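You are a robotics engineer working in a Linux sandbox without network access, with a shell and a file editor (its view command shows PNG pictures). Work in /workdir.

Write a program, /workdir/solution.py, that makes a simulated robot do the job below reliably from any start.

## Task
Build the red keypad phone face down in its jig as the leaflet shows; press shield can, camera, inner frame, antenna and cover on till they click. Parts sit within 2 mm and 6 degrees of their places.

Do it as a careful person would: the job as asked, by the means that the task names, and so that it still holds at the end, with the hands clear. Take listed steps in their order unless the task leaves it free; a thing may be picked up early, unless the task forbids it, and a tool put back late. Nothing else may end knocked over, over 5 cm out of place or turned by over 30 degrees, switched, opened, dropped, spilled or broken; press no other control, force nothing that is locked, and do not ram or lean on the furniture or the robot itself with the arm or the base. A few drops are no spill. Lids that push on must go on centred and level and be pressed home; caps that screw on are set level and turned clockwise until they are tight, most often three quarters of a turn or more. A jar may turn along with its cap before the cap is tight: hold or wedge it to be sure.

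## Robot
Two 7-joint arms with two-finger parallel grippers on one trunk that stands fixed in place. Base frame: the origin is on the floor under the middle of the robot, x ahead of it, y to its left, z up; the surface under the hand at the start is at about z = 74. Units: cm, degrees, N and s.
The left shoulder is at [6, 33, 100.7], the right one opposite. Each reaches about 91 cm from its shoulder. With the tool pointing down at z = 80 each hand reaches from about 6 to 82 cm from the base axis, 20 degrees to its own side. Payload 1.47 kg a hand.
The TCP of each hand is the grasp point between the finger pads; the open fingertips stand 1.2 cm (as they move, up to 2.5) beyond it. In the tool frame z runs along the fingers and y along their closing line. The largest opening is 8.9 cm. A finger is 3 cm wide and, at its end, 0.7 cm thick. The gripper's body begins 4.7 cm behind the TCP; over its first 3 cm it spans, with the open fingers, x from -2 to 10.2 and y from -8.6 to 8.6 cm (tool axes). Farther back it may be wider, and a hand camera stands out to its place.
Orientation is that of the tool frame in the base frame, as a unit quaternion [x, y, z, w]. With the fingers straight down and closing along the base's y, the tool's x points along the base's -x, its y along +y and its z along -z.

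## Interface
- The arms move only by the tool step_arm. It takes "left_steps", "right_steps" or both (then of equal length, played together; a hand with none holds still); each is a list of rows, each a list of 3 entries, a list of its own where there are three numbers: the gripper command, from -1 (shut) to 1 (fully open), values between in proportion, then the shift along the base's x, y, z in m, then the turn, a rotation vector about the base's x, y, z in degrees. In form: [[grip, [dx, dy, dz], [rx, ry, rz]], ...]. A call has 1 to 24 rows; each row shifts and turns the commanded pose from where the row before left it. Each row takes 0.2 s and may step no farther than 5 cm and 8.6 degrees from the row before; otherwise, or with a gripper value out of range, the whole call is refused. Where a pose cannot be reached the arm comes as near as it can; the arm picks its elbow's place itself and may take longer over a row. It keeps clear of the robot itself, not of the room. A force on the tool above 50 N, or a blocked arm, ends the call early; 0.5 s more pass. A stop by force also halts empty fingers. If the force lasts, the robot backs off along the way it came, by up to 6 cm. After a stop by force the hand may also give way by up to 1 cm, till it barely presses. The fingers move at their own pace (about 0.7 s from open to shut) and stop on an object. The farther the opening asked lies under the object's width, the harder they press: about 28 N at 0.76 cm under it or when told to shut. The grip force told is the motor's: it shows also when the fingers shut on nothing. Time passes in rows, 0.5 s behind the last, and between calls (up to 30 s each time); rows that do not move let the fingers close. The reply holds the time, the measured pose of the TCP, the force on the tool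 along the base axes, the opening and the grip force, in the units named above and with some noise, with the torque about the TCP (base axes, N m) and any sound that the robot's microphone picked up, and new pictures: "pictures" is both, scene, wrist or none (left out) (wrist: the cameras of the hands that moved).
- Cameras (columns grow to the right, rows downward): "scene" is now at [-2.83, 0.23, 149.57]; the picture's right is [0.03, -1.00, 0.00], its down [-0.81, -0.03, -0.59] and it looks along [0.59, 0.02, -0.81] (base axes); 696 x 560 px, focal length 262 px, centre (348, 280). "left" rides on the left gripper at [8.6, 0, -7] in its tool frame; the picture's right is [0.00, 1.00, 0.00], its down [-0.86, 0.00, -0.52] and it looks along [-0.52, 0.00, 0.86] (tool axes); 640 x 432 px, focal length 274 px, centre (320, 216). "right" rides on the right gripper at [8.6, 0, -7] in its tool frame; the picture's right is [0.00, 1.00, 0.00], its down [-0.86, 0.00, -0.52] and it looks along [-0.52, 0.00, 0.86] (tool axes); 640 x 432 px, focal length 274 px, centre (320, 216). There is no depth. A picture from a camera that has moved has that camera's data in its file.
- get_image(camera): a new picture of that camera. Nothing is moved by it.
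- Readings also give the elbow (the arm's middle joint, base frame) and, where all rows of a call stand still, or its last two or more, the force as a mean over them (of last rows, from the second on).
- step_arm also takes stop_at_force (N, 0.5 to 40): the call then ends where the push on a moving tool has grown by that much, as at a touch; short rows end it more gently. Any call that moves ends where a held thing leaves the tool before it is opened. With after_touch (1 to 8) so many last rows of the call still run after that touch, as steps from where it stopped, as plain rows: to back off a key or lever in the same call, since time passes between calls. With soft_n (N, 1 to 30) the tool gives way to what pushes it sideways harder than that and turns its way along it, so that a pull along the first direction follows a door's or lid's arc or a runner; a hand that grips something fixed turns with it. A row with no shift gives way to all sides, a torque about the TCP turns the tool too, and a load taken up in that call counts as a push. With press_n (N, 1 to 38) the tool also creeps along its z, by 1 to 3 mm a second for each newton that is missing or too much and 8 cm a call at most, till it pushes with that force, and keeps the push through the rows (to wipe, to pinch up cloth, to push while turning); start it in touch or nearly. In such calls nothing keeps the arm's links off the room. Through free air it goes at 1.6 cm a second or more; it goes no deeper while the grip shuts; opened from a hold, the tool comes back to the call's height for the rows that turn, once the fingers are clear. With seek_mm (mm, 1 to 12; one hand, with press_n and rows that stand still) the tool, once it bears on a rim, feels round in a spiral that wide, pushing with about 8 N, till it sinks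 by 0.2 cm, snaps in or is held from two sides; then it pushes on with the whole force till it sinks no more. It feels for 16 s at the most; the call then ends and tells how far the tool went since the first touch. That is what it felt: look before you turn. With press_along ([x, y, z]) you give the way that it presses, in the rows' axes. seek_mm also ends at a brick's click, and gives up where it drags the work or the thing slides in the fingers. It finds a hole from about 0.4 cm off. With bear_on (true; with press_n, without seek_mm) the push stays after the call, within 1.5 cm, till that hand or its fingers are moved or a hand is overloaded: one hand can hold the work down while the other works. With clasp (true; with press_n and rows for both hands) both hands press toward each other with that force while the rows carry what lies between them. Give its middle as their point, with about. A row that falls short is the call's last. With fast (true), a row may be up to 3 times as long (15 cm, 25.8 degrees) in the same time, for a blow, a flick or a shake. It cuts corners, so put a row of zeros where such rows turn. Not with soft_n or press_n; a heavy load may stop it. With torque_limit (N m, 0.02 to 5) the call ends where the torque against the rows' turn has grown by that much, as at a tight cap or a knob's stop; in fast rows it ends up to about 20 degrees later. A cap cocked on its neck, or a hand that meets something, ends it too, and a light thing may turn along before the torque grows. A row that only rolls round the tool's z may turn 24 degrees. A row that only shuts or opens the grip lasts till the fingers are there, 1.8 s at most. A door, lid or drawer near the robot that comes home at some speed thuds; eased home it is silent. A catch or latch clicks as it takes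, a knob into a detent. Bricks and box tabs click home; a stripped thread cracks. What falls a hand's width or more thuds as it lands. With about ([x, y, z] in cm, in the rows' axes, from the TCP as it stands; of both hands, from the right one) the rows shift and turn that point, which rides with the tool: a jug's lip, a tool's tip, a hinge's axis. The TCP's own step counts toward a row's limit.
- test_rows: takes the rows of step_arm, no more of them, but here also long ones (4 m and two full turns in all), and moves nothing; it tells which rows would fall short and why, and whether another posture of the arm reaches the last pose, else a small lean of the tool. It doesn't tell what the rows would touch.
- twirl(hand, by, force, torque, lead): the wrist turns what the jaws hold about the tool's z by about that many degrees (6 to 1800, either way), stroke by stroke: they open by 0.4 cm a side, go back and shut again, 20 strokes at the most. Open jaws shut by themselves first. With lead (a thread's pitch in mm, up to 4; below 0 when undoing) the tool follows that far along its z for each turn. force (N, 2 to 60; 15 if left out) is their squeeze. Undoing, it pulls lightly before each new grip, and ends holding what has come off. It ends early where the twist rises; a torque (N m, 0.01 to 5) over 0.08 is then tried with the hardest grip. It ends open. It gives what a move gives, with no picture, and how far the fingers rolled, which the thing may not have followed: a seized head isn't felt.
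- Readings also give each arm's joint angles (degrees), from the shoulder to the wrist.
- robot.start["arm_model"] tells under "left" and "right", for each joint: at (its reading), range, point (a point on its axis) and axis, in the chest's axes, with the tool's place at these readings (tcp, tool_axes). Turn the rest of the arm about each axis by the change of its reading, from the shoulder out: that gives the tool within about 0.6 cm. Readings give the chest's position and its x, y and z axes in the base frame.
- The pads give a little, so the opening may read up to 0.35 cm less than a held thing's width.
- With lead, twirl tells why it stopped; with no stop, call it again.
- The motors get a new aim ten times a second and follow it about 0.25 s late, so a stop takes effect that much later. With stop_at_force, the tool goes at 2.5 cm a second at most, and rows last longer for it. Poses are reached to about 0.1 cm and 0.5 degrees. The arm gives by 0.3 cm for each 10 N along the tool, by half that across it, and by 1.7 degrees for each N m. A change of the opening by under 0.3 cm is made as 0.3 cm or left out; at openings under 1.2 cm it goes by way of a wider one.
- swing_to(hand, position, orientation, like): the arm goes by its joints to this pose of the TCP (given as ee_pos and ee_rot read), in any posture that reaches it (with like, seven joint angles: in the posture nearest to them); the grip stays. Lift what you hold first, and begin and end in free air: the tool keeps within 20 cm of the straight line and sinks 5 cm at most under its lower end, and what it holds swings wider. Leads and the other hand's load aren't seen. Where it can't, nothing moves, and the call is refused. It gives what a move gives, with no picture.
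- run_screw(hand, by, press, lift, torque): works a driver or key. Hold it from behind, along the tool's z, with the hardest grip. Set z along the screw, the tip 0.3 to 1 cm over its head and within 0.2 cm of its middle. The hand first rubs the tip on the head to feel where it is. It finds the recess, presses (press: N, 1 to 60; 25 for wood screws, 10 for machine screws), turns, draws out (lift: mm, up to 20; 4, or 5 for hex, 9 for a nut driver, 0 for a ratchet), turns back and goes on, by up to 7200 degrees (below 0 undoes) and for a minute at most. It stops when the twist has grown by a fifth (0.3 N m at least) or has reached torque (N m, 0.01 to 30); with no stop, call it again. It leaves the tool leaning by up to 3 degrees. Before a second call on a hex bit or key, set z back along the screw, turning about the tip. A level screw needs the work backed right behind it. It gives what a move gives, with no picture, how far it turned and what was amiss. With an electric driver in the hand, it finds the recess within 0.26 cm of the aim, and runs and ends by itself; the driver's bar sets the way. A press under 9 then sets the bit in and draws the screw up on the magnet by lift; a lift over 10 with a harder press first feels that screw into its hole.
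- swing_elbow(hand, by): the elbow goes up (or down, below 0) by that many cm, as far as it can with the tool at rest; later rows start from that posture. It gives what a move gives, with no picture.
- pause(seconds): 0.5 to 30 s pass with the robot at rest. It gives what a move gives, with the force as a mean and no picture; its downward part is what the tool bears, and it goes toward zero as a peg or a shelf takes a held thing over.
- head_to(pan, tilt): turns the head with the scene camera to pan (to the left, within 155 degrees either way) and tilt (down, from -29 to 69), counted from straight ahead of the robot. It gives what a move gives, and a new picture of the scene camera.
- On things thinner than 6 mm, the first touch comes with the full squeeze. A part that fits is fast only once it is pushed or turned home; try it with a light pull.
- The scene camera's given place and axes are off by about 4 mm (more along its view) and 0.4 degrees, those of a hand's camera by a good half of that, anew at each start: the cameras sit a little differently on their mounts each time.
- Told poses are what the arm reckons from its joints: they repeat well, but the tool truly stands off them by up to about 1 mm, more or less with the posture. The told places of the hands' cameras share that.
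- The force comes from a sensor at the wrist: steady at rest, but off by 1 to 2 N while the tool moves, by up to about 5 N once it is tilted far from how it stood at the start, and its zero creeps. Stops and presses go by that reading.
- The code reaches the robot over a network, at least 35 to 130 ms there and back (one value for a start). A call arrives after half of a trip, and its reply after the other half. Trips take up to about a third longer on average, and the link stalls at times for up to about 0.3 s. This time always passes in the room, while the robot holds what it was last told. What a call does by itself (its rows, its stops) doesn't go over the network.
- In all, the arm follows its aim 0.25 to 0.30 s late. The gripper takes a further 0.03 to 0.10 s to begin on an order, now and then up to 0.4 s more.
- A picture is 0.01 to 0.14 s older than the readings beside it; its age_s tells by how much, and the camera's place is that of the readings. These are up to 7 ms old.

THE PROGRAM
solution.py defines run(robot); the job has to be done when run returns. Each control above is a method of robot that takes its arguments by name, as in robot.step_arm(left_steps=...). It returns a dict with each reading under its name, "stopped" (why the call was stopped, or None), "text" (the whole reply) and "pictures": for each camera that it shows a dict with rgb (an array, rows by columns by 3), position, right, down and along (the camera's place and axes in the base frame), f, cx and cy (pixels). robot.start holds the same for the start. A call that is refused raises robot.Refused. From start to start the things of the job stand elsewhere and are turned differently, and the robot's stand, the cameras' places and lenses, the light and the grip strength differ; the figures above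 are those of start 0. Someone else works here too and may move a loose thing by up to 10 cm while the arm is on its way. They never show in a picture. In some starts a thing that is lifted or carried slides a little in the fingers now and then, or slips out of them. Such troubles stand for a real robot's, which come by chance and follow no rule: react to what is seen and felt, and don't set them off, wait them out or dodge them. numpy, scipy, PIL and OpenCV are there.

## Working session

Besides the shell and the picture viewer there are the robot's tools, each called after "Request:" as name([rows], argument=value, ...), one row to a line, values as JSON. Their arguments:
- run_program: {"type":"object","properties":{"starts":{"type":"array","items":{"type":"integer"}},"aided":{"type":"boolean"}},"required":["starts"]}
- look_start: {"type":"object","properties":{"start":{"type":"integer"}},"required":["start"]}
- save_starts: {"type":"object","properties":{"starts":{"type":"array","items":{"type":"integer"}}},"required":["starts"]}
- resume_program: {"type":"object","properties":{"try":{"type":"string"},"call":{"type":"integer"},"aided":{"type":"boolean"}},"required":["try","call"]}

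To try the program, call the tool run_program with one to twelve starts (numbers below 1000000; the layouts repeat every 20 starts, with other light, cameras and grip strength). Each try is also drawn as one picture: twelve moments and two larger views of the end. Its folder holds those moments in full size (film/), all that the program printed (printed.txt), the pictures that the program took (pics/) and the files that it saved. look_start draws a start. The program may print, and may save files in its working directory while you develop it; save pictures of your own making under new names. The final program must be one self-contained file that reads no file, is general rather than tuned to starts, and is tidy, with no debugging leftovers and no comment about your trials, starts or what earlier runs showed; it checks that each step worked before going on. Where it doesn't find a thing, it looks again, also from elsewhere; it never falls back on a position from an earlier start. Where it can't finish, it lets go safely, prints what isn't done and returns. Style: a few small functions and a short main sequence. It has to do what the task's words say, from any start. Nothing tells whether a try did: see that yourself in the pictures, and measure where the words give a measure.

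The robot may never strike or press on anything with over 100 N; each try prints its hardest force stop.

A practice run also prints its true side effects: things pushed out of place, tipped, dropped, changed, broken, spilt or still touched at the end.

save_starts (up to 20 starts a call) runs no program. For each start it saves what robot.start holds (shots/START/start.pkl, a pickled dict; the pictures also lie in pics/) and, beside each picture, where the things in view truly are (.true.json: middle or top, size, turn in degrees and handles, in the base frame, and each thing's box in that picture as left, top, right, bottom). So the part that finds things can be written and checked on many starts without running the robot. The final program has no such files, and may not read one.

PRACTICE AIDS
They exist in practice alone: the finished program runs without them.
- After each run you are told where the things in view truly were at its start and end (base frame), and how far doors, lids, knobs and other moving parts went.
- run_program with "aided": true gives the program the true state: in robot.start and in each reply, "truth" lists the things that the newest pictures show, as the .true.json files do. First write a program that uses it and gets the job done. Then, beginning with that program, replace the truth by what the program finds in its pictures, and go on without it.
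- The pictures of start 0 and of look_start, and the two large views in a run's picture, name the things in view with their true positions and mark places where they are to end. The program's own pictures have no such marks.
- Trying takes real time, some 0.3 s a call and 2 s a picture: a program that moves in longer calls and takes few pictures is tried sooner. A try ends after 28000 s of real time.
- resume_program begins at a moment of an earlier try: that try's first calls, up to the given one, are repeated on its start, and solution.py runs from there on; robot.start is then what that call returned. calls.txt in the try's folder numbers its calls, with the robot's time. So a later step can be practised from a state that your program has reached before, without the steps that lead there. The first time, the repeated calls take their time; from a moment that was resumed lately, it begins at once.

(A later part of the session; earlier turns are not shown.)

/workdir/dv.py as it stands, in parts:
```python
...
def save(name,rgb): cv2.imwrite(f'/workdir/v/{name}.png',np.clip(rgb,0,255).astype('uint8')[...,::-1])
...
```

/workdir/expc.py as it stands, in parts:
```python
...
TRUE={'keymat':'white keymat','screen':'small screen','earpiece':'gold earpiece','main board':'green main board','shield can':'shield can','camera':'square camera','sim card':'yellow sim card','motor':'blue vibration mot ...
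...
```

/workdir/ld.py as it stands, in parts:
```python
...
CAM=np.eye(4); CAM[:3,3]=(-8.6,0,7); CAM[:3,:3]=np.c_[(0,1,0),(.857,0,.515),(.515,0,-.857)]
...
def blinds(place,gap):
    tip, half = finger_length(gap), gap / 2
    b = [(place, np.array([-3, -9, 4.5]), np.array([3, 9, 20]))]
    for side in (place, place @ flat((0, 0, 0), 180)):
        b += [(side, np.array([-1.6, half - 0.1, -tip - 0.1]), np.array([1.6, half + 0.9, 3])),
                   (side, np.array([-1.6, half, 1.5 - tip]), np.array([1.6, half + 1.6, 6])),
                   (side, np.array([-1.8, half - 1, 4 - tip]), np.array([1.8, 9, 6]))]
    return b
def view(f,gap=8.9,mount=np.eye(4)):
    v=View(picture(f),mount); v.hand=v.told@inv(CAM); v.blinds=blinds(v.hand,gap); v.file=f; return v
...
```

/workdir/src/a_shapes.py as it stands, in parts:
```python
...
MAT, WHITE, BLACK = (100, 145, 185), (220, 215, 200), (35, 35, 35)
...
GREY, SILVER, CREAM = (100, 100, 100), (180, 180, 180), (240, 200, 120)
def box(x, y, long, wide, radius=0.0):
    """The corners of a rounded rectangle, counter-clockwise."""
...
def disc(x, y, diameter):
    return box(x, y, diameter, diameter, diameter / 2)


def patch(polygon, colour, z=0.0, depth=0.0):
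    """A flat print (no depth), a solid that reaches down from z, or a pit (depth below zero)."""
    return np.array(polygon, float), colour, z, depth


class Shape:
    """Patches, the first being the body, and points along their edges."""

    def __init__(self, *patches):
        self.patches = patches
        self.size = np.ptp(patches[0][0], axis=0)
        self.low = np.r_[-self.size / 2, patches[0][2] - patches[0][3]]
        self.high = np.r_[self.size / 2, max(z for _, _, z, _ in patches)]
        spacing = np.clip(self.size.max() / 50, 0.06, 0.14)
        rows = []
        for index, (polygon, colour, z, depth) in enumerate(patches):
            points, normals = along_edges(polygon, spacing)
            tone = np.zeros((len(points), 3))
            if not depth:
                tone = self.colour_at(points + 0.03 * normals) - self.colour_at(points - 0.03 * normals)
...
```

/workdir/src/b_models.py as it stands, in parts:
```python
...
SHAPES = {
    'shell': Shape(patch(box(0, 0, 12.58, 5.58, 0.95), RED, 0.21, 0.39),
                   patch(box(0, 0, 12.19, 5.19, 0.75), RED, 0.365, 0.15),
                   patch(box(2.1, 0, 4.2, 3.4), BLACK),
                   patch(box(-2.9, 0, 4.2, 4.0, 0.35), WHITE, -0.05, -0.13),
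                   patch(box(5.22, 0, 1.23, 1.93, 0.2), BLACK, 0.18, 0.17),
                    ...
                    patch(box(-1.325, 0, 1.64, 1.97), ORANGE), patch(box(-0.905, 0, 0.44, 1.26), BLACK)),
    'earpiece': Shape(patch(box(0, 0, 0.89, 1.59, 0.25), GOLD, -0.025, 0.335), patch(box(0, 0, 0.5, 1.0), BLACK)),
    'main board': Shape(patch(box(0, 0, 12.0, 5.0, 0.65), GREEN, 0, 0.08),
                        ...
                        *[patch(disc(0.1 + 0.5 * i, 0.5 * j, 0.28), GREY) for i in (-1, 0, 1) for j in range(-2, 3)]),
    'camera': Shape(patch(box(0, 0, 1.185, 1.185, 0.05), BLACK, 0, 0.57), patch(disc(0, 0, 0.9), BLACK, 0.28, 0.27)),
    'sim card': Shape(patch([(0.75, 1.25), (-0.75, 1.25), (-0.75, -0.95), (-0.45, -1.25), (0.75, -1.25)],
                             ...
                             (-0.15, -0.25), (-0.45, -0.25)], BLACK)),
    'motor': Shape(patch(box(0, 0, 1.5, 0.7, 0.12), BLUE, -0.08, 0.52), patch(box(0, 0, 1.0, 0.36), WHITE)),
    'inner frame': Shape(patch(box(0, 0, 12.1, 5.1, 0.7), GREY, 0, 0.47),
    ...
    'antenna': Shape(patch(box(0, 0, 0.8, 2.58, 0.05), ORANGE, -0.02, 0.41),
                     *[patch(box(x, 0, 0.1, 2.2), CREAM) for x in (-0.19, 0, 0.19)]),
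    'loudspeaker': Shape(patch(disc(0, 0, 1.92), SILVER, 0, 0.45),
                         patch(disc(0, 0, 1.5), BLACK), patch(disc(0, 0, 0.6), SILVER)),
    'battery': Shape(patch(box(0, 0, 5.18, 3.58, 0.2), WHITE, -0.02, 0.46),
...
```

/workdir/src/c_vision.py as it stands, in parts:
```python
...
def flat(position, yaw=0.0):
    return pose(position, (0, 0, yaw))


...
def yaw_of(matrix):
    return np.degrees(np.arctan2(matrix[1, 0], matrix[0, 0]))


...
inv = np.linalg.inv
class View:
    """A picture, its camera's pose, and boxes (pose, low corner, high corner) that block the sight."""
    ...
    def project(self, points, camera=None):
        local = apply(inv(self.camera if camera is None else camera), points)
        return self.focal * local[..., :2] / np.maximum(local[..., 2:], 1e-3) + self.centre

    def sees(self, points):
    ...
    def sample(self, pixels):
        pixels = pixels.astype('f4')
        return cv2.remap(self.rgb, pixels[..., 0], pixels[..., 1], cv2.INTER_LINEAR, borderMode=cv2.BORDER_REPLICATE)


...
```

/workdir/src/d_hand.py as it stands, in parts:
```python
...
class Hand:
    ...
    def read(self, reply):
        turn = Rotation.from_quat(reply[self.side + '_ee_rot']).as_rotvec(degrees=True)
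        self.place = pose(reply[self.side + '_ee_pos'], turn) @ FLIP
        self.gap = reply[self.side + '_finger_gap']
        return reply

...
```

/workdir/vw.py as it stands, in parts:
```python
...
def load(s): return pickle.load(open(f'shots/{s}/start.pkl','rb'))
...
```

```bash
cd /workdir && cat > src/c_wfind.py <<'E'


# ---------------------------------------------------------------- finding things in a picture


def top_view(view, middle, span, scale):
    """The level square about middle as seen from above, which of its pixels are seen, and their places."""
    steps = np.arange(-span, span, 1 / scale)
    points = np.stack(np.meshgrid(steps, steps, [0.0]), axis=-1)[:, :, 0] + middle
    seen = view.sees(points)
    rows, columns = np.flatnonzero(seen.any(axis=1)), np.flatnonzero(seen.any(axis=0))
    if not len(rows):
        return None
    crop = np.s_[rows[0]:rows[-1] + 1, columns[0]:columns[-1] + 1]
    return view.sample(view.project(points[crop])), seen[crop], points[crop]


def template(shape, yaw, scale):
    """A drawing of the part on the mat, and the mask of the part with a margin."""
    half = int((np.linalg.norm(shape.size) / 2 + 0.4) * scale) + 1
    image = np.full((8 * half + 4, 8 * half + 4, 3), MAT, 'u1')
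    mask = np.zeros(image.shape[:2], 'u1')

    def pixels(polygon):
        return [np.round((polygon @ flat((0, 0, 0), yaw)[:2, :2].T * scale + half) * 4 + 1.5).astype('i4')]

    for polygon, colour, _, _ in shape.patches:
        cv2.fillPoly(image, pixels(polygon), colour)
    cv2.fillPoly(mask, pixels(box(0, 0, *(shape.size + 0.8))), 1)
    image = cv2.resize(image, None, fx=0.25, fy=0.25, interpolation=cv2.INTER_AREA).astype('f4')
    return cv2.GaussianBlur(image, (0, 0), 0.7), mask[2::4, 2::4].astype('f4')


def likeness(image, seen, drawing, mask):
    """For each pixel, how well the drawing's colour contrasts match the picture's around it (1 at best)."""
    def total(values, weights):
        return cv2.filter2D(values, -1, weights, borderType=cv2.BORDER_CONSTANT)

    area = mask.sum()
    drawing = (drawing - (drawing * mask[..., None]).sum(axis=(0, 1)) / area) * mask[..., None]
    shared = sum(total(image[..., k].copy(), drawing[..., k].copy()) for k in range(3))
    spread = total((image ** 2).sum(axis=2), mask) - (total(image, mask) ** 2).sum(axis=2) / area
    score = shared / np.sqrt((drawing ** 2).sum() * (np.maximum(spread, 0) + 20 ** 2 * area))
    return score * (total(seen.astype('f4'), mask) > 0.9 * area)


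def sightings(shape, views, middle, span):
    """Scores and level poses of what looks like the part within span of middle, the best first."""
    scale = np.clip(22 / shape.size.max(), 4, 10)
    yaws = np.arange(0, shape.symmetry or 1, 5 if shape.size.max() > 8 else 10)
    drawings = [template(shape, yaw, scale) for yaw in yaws]
    found = []
    for top in filter(None, (top_view(view, middle, span + shape.size.max() / 2 + 1, scale) for view in views)):
        image, seen, points = top
        scores = np.array([likeness(image - image.mean(axis=(0, 1)), seen, *drawing) for drawing in drawings])
        best = scores.max(axis=0) * (np.abs(points - middle).max(axis=2) < span)
        for peak in zip(*np.nonzero((best > 0.4) & (best >= cv2.dilate(best, np.ones((9, 9)))))):
            found.append((best[peak], flat(points[peak], yaws[scores[(slice(None), *peak)].argmax()])))
    distinct = []
    for score, place in sorted(found, key=lambda sighting: -sighting[0])[:60]:
        if all(np.linalg.norm((place - other)[:2, 3]) > 1.5 for _, other in distinct):
            distinct.append((score, place))
    return distinct
E
python - <<'E'
s=open('/workdir/src/a_shapes.py').read()
s=s.replace('''    """Patches, the first being the body, and points along their edges."""

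    def __init__(self, *patches):
        self.patches = patches
''','''    """Patches, the first being the body, and points along their edges.
    Turned by symmetry degrees it is the same again; 0 means round."""

    def __init__(self, *patches, symmetry=360):
        self.patches, self.symmetry = patches, symmetry
''')
open('/workdir/src/a_shapes.py','w').write(s)
s=open('/workdir/src/b_models.py').read()
s=s.replace("patch(box(0, 0, 0.5, 1.0), BLACK)),","patch(box(0, 0, 0.5, 1.0), BLACK),\n                      symmetry=180),")
s=s.replace("BLACK, 0.28, 0.27)),","BLACK, 0.28, 0.27),\n                    symmetry=90),")
s=s.replace("patch(box(0, 0, 1.0, 0.36), WHITE)),","patch(box(0, 0, 1.0, 0.36), WHITE),\n                   symmetry=180),")
s=s.replace("for x in (-0.19, 0, 0.19)]),","for x in (-0.19, 0, 0.19)], symmetry=180),")
s=s.replace("patch(disc(0, 0, 0.6), SILVER)),","patch(disc(0, 0, 0.6), SILVER), symmetry=0),")
open('/workdir/src/b_models.py','w').write(s)
E
cat > t4.py <<'E'
exec(open('ld.py').read()); exec(open('expc.py').read().split('# name')[0])
import time,sys
for st in (1,2,10,12,13,18):
    D=pickle.load(open(f'runs/011_start{st}/survey.pkl','rb')); views=[]
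    for p in D['pics'].values():
        v=View(p); v.blinds=blinds(v.told@inv(CAM),8.9); views.append(v)
    T={t['name']:t for t in D['truth']}; mid=np.array(T['red face shell']['centre'])-(4,0,0); print('start',st); t0=time.time()
    for n,S in SHAPES.items():
        mid[2]=75.1-S.low[2]; r=sightings(S,views,mid,42); t=T[TRUE[n]]
        d=[np.linalg.norm(p[:2,3]-t['centre'][:2]) for s,p in r]; k=int(np.argmin(d)) if d else -1
        if k<0 or d[k]>1.5: print('  MISS',n,[round(float(s),2) for s,p in r[:3]]); continue
        oth=[(s,p) for i,(s,p) in enumerate(r) if i!=k]
        print('  %s:%d %.2f/%.2f d%.1f y%d'%(n[:6],k,r[k][0],oth[0][0] if oth else 0,d[k],(yaw_of(r[k][1])-t['yaw']-90+(S.symmetry or 1)/2)%(S.symmetry or 1)-(S.symmetry or 1)/2),end=';')
    print(round(time.time()-t0))
E
python t4.py
```

```text
Still running in the background as job /tmp/bash_jobs.1000/65d5a63f9fdd (pid 2960).
```

```bash
cat /tmp/bash_jobs.1000/65d5a63f9fdd/stdout /tmp/bash_jobs.1000/65d5a63f9fdd/stderr; kill -- -$(cat /tmp/bash_jobs.1000/65d5a63f9fdd/pid); cd /workdir; sed -i 's/for st in (1,2,10,12,13,18):/for st in eval(sys.argv[1]):/' t4.py; timeout 300 python -m cProfile -s tottime t4.py "(1,)" | head -25 | cut -c1-900
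```

```text
start 1
  shell:0 0.82/0.57 d0.5 y0;  keymat:0 0.76/0.54 d0.4 y0;  screen:0 0.83/0.61 d0.1 y0;  earpie:0 0.84/0.63 d0.1 y0;  main b:4 0.43/0.45 d0.8 y175;  shield:0 0.70/0.49 d0.5 y0;  camera:0 0.91/0.76 d0.3 y0;  sim ca:0 0.90/0.49 d0.1 y0;  motor:0 0.72/0.51 d0.2 y0;  inner :0 0.47/0.43 d0.3 y0;  antenn:0 0.75/0.60 d0.1 y0;  loudsp:0 0.75/0.69 d0.2 y0;  batter:0 0.84/0.71 d0.3 y0;  cover:2 0.42/0.63 d0.4 y2;195
         1007961 function calls (993323 primitive calls) in 196.007 seconds

   Ordered by: internal time

   ncalls  tottime  percall  cumtime  percall filename:lineno(function)
    12768  134.302    0.011  134.302    0.011 {filter2D}
    14114   35.447    0.003   35.447    0.003 {method 'reduce' of 'numpy.ufunc' objects}
       56    8.071    0.144   31.750    0.567 c_vision.py:51(sees)
      896    4.953    0.006    4.953    0.006 c_vision.py:17(apply)
     2128    2.935    0.001  151.416    0.071 c_wfind.py:34(likeness)
       14    2.627    0.188  194.912   13.922 c_wfind.py:47(sightings)
    13020    1.666    0.000    1.666    0.000 {method 'copy' of 'numpy.ndarray' objects}
      112    1.102    0.010    2.028    0.018 c_vision.py:47(project)
     2128    0.796    0.000   52.778    0.025 {built-in method builtins.sum}
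    27703    0.755    0.000    0.755    0.000 {built-in method numpy.array}
       56    0.327    0.006   33.224    0.593 c_wfind.py:6(top_view)
    54555    0.257    0.000    0.257    0.000 {method 'astype' of 'numpy.ndarray' objects}
       56    0.241    0.004    0.241    0.004 shape_base.py:380(stack)
       56    0.183    0.003    0.183    0.003 {remap}
     8512    0.130    0.000   51.982    0.006 c_wfind.py:41(<genexpr>)
     2128    0.126    0.000    5.451    0.003 _methods.py:117(_mean)
      532    0.123    0.000    0.124    0.000 numeric.py:324(full)
    64/61    0.107    0.002    0.115    0.002 {built-in method _imp.create_dynamic}
```

```bash
cd /workdir && cat > t5.py <<'E'
exec(open('ld.py').read())
rows=[]
for st in (1,12,18):
    D=pickle.load(open(f'runs/011_start{st}/survey.pkl','rb')); ims=[]
    T={t['name']:t for t in D['truth']}; mid=np.array(T['red face shell']['centre'])-(4,0,0); mid[2]=75.5
    for k,p in D['pics'].items():
        v=View(p); v.blinds=blinds(v.told@inv(CAM),8.9)
        pts=np.stack(np.meshgrid(np.arange(22,-22,-.125),np.arange(40,-40,-.125),[0.],indexing='ij'),-1)[:,:,0]+mid
        im=v.sample(v.project(pts)); im[~v.sees(pts)]*=.3; ims.append(im)
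    rows.append(np.hstack([np.hstack([ims[0][:,:360],ims[2][:,280:]]),np.hstack([ims[1][:,:360],ims[3][:,280:]])]))
save('a',np.vstack(rows))
E
python t5.py
```

```text
(no output)
```

View /workdir/v/a.png

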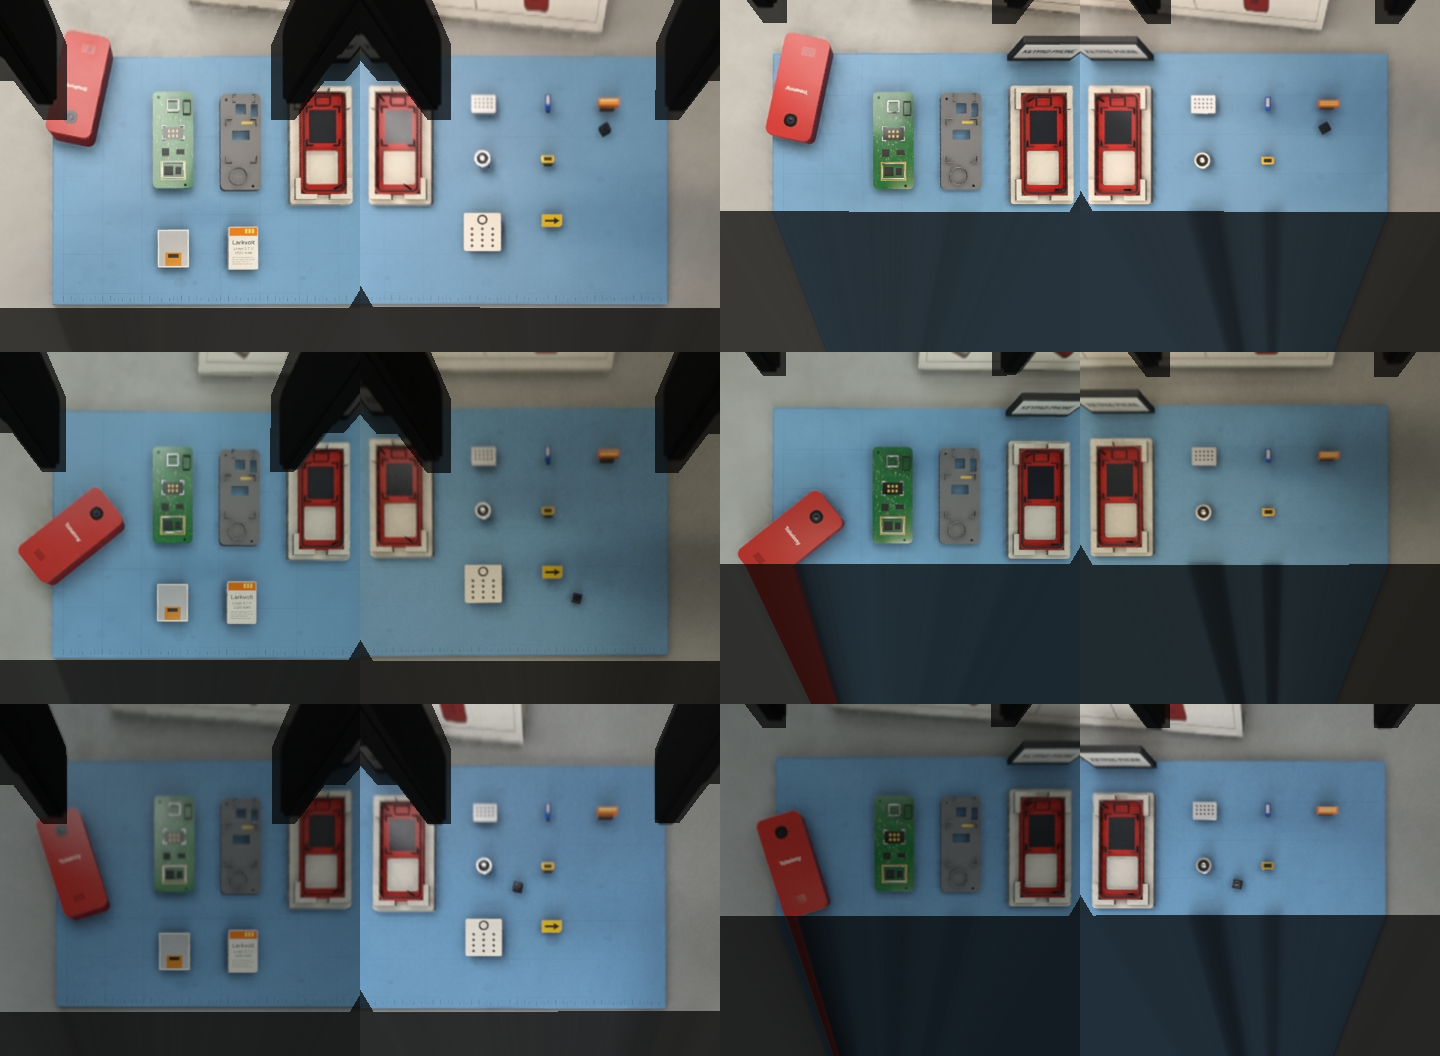

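```bash
cd /workdir && ls -la . src runs | head -120 && cat build.py && cat src/a_shapes.py
```

```text
.:
total 71512
drwxr-xr-x  8 agent agent     4096 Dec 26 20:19 .
drwxr-xr-x 22 root  root      4096 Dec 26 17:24 ..
-rw-r--r--  1 agent agent      319 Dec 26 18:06 build.py
-rw-r--r--  1 agent agent     3360 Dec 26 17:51 cal0.py
-rw-r--r--  1 agent agent     1586 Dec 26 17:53 cal1.py
-rw-r--r--  1 agent agent      208 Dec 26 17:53 cal_l.npy
-rw-r--r--  1 agent agent      208 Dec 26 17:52 cal_r.npy
-rw-r--r--  1 agent agent 73035246 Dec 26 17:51 d2.pkl
-rw-r--r--  1 agent agent     1951 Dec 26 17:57 dv.py
-rw-r--r--  1 agent agent     6320 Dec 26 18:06 exp1.py
-rw-r--r--  1 agent agent     4148 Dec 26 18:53 exp2.py
-rw-r--r--  1 agent agent     7836 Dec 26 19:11 exp3.py
-rw-r--r--  1 agent agent     1657 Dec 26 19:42 exp4.py
-rw-r--r--  1 agent agent     3355 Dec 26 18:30 expc.py
-rw-r--r--  1 agent agent     3388 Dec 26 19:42 expd.py
-rw-r--r--  1 agent agent     1220 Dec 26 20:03 ld.py
-rw-r--r--  1 agent agent     1340 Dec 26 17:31 lib0.py
-rw-r--r--  1 agent agent      989 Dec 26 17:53 og.py
-rw-r--r--  1 agent agent     1050 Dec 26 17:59 og2.py
drwxr-xr-x  2 agent agent     4096 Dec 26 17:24 pics
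-rw-r--r--  1 agent agent     2509 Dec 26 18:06 poses2.pkl
-rw-r--r--  1 agent agent     2806 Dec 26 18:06 ref.py
-rw-r--r--  1 agent agent     1876 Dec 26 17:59 ref2.py
-rw-r--r--  1 agent agent      948 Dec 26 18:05 ref3.py
drwxr-xr-x 20 agent agent     4096 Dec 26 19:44 runs
drwxr-xr-x 22 agent agent     4096 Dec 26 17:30 shots
-rw-r--r--  1 agent agent      459 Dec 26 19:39 sm.py
-rw-r--r--  1 agent agent    27677 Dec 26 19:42 solution.py
drwxr-xr-x  2 agent agent     4096 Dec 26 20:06 src
drwxr-xr-x  3 agent agent     4096 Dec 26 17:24 start0
-rw-r--r--  1 agent agent     1360 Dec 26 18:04 t1.py
-rw-r--r--  1 agent agent      612 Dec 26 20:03 t2.py
-rw-r--r--  1 agent agent      941 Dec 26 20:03 t3.py
-rw-r--r--  1 agent agent     1000 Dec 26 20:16 t4.py
-rw-r--r--  1 agent agent      655 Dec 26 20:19 t5.py
-rw-r--r--  1 agent agent      468 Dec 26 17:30 truth.py
drwxr-xr-x  2 agent agent     4096 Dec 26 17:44 v
-rw-r--r--  1 agent agent      164 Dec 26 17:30 vw.py

runs:
total 80
drwxr-xr-x 20 agent agent 4096 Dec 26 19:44 .
drwxr-xr-x  8 agent agent 4096 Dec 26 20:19 ..
drwxr-xr-x  4 agent agent 4096 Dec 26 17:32 002_start3
drwxr-xr-x  4 agent agent 4096 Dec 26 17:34 003_start3
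drwxr-xr-x  4 agent agent 4096 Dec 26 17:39 004_start3
drwxr-xr-x  4 agent agent 4096 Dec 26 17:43 005_start3
drwxr-xr-x  4 agent agent 4096 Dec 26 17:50 006_start2
drwxr-xr-x  4 agent agent 4096 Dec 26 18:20 007_start2
drwxr-xr-x  4 agent agent 4096 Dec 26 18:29 008_start2
drwxr-xr-x  4 agent agent 4096 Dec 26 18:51 009_start2
drwxr-xr-x  4 agent agent 4096 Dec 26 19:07 010_start1
drwxr-xr-x  4 agent agent 4096 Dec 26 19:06 010_start2
drwxr-xr-x  4 agent agent 4096 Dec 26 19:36 011_start1
drwxr-xr-x  4 agent agent 4096 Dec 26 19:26 011_start10
drwxr-xr-x  4 agent agent 4096 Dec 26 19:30 011_start12
drwxr-xr-x  4 agent agent 4096 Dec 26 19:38 011_start13
drwxr-xr-x  4 agent agent 4096 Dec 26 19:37 011_start18
drwxr-xr-x  4 agent agent 4096 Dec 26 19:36 011_start2
drwxr-xr-x  4 agent agent 4096 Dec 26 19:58 012_start10
drwxr-xr-x  4 agent agent 4096 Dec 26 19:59 012_start9

src:
total 32
drwxr-xr-x 2 agent agent 4096 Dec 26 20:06 .
drwxr-xr-x 8 agent agent 4096 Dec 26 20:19 ..
-rw-r--r-- 1 agent agent 3750 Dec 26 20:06 a_shapes.py
-rw-r--r-- 1 agent agent 3973 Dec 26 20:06 b_models.py
-rw-r--r-- 1 agent agent 7336 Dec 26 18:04 c_vision.py
-rw-r--r-- 1 agent agent 3320 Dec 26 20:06 c_wfind.py
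-rw-r--r-- 1 agent agent 3589 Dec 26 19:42 d_hand.py
import sys,glob,re
src=''.join(open(f).read() for f in sorted(glob.glob('/workdir/src/[a-%s]_*.py'%(sys.argv[1]))))
if len(sys.argv)>2:
    d=open('/workdir/dv.py').read(); src+='\n'+d[d.index('def overlay'):d.index('def tip')]
    for f in sys.argv[2:]: src+=open(f).read()
open('/workdir/solution.py','w').write(src)
"""Builds the red keypad phone in its jig.

Every part is described by its outline and print. Template matching finds a part, and fitting the
description's edges to pictures of a hand camera measures it. Lengths are in cm, angles in degrees.
A part's own frame has x towards the phone's earpiece end, y to the left and z = 0 in its top face.
"""
import cv2
import numpy as np
from scipy.spatial.transform import Rotation

# ---------------------------------------------------------------- what the parts look like

MAT, WHITE, BLACK = (100, 145, 185), (220, 215, 200), (35, 35, 35)
RED, GREEN, BLUE = (175, 40, 38), (35, 105, 55), (50, 85, 170)
GOLD, YELLOW, ORANGE = (205, 170, 70), (235, 195, 45), (220, 120, 40)
GREY, SILVER, CREAM = (100, 100, 100), (180, 180, 180), (240, 200, 120)


def box(x, y, long, wide, radius=0.0):
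    """The corners of a rounded rectangle, counter-clockwise."""
    arc = np.linspace(0, np.pi / 2, 7 if radius else 1)
    corners = []
    for k, sign in enumerate(((1, 1), (-1, 1), (-1, -1), (1, -1))):
        middle = np.array([x, y]) + np.array(sign) * (np.array([long, wide]) / 2 - radius)
        corners.append(middle + radius * np.c_[np.cos(arc + k * np.pi / 2), np.sin(arc + k * np.pi / 2)])
    return np.vstack(corners)


def disc(x, y, diameter):
    return box(x, y, diameter, diameter, diameter / 2)


def patch(polygon, colour, z=0.0, depth=0.0):
    """A flat print (no depth), a solid that reaches down from z, or a pit (depth below zero)."""
    return np.array(polygon, float), colour, z, depth


class Shape:
    """Patches, the first being the body, and points along their edges.
    Turned by symmetry degrees it is the same again; 0 means round."""

    def __init__(self, *patches, symmetry=360):
        self.patches, self.symmetry = patches, symmetry
        self.size = np.ptp(patches[0][0], axis=0)
        self.low = np.r_[-self.size / 2, patches[0][2] - patches[0][3]]
        self.high = np.r_[self.size / 2, max(z for _, _, z, _ in patches)]
        spacing = np.clip(self.size.max() / 50, 0.06, 0.14)
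        rows = []
        for index, (polygon, colour, z, depth) in enumerate(patches):
            points, normals = along_edges(polygon, spacing)
            tone = np.zeros((len(points), 3))
            if not depth:
                tone = self.colour_at(points + 0.03 * normals) - self.colour_at(points - 0.03 * normals)
            ones = np.ones(len(points))
            rows.append(np.c_[points, z * ones, normals * (-1 if depth < 0 else 1), abs(depth) * ones, tone, index * ones])
        rows = np.vstack(rows)
        rows = rows[(rows[:, 5] > 0) | rows[:, 6:9].any(axis=1)]
        self.points, self.normals = rows[:, :3], np.c_[rows[:, 3:5], np.zeros(len(rows))]
        self.depths, self.index = rows[:, 5], rows[:, 9]
        self.tones = rows[:, 6:9] / np.maximum(np.linalg.norm(rows[:, 6:9], axis=1, keepdims=True), 1)

    def colour_at(self, points):
        colours = np.tile(np.array(MAT, float), (len(points), 1))
        for polygon, colour, _, _ in self.patches:
            inside = [cv2.pointPolygonTest(polygon.astype('f4'), tuple(p), False) > 0 for p in points]
            colours[inside] = colour
        return colours


def along_edges(polygon, spacing):
    """Evenly spaced points on a polygon and their outward normals."""
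    sides = np.roll(polygon, -1, axis=0) - polygon
    lengths = np.linalg.norm(sides, axis=1)
    ends = np.cumsum(lengths)
    count = max(8, 4 * round(ends[-1] / spacing / 4))
    at = (np.arange(count) + 0.5) * ends[-1] / count
    side = np.searchsorted(ends, at)
    tangents = sides[side] / lengths[side, None]
    return polygon[side] + tangents * (at - ends[side] + lengths[side])[:, None], tangents[:, ::-1] * (1, -1)
```

```bash
cd /workdir && cat src/b_models.py
```

```text
PIN_HOLES = ((5.3, 1.8), (-5.6, -1.5))
SHAPES = {
    'shell': Shape(patch(box(0, 0, 12.58, 5.58, 0.95), RED, 0.21, 0.39),
                   patch(box(0, 0, 12.19, 5.19, 0.75), RED, 0.365, 0.15),
                   patch(box(2.1, 0, 4.2, 3.4), BLACK),
                   patch(box(-2.9, 0, 4.2, 4.0, 0.35), WHITE, -0.05, -0.13),
                   patch(box(5.22, 0, 1.23, 1.93, 0.2), BLACK, 0.18, 0.17),
                   patch(box(5.22, 0, 0.98, 1.68, 0.1), RED, 0.18, -0.17)),
    'keymat': Shape(patch(box(0, 0, 4.58, 4.48, 0.2), WHITE, 0, 0.3),
                    patch(disc(1.49, 0, 1.26), BLACK), patch(disc(1.49, 0, 0.81), WHITE),
                    *[patch(disc(0.37 - 0.69 * i, 1.25 * j, 0.365), GREY) for i in range(4) for j in (-1, 0, 1)]),
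    'screen': Shape(patch(box(0, 0, 4.6, 3.8, 0.1), WHITE, -0.02, 0.3),
                    patch(box(0, 0, 4.3, 3.5), SILVER),
                    patch(box(-1.325, 0, 1.64, 1.97), ORANGE), patch(box(-0.905, 0, 0.44, 1.26), BLACK)),
    'earpiece': Shape(patch(box(0, 0, 0.89, 1.59, 0.25), GOLD, -0.025, 0.335), patch(box(0, 0, 0.5, 1.0), BLACK),
                      symmetry=180),
    'main board': Shape(patch(box(0, 0, 12.0, 5.0, 0.65), GREEN, 0, 0.08),
                        patch(box(0.8, 0, 1.5, 2.5), BLACK),
                        *[patch(box(0.8 + i, 0.5 * j, 0.32, 0.26), GOLD) for i in (-0.3, 0.3) for j in (-1, 0, 1)],
                        patch(box(-1.55, 0.95, 0.9, 0.9), BLACK, 0.09, 0.09),
                        patch(box(-1.5, -0.9, 0.6, 1.0), BLACK, 0.09, 0.09),
                        patch(box(3.9, -1.7, 1.78, 0.99, 0.15), BLACK, 0.22, 0.21),
                        patch(box(-3.8, 0, 2.3, 3.1), GOLD),
                        patch(box(-3.85, 0.55, 1.1, 1.1), BLACK, 0.09, 0.09),
                        patch(box(-3.85, -0.65, 0.9, 0.7), BLACK, 0.09, 0.09)),
    'shield can': Shape(patch(box(0, 0, 2.2, 3.0, 0.1), SILVER, 0, 0.3),
                        *[patch(disc(0.1 + 0.5 * i, 0.5 * j, 0.28), GREY) for i in (-1, 0, 1) for j in range(-2, 3)]),
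    'camera': Shape(patch(box(0, 0, 1.185, 1.185, 0.05), BLACK, 0, 0.57), patch(disc(0, 0, 0.9), BLACK, 0.28, 0.27),
                    symmetry=90),
    'sim card': Shape(patch([(0.75, 1.25), (-0.75, 1.25), (-0.75, -0.95), (-0.45, -1.25), (0.75, -1.25)],
                            YELLOW, 0, 0.02),
                      patch([(0, -1.0), (0.45, -0.25), (0.15, -0.25), (0.15, 0.88), (-0.15, 0.88),
                             (-0.15, -0.25), (-0.45, -0.25)], BLACK)),
    'motor': Shape(patch(box(0, 0, 1.5, 0.7, 0.12), BLUE, -0.08, 0.52), patch(box(0, 0, 1.0, 0.36), WHITE),
                   symmetry=180),
    'inner frame': Shape(patch(box(0, 0, 12.1, 5.1, 0.7), GREY, 0, 0.47),
                         patch(box(4.1, 0, 1.3, 1.3, 0.1), MAT, 0, -0.01),
                         patch(box(3.9, -1.7, 1.65, 0.86, 0.1), MAT, 0, -0.01),
                         patch(box(0.8, 0, 1.2, 2.2, 0.1), MAT, 0, -0.01),
                         patch(box(2.35, -0.8, 0.3, 1.4), GOLD),
                         *[patch(disc(x, y, 0.34), BLACK) for x, y in PIN_HOLES]),
    'antenna': Shape(patch(box(0, 0, 0.8, 2.58, 0.05), ORANGE, -0.02, 0.41),
                     *[patch(box(x, 0, 0.1, 2.2), CREAM) for x in (-0.19, 0, 0.19)], symmetry=180),
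    'loudspeaker': Shape(patch(disc(0, 0, 1.92), SILVER, 0, 0.45),
                         patch(disc(0, 0, 1.5), BLACK), patch(disc(0, 0, 0.6), SILVER), symmetry=0),
    'battery': Shape(patch(box(0, 0, 5.18, 3.58, 0.2), WHITE, -0.02, 0.46),
                     patch(box(1.985, 0, 1.0, 3.4), ORANGE),
                     *[patch(box(2.063, y, 0.55, 0.28), CREAM) for y in (-0.34, -0.75, -1.16)]),
    'cover': Shape(patch(box(0, 0, 12.58, 5.58, 0.95), RED, -0.04, 1.48),
                   patch(box(4.1, 0, 1.6, 1.6, 0.7), BLACK),
                   *[patch(disc(x, 0.4 + 0.2 * j, 0.11), BLACK)
                     for x in (-4.7, -4.5, -4.3, -4.1) for j in range(-3, 4)]),
}
```

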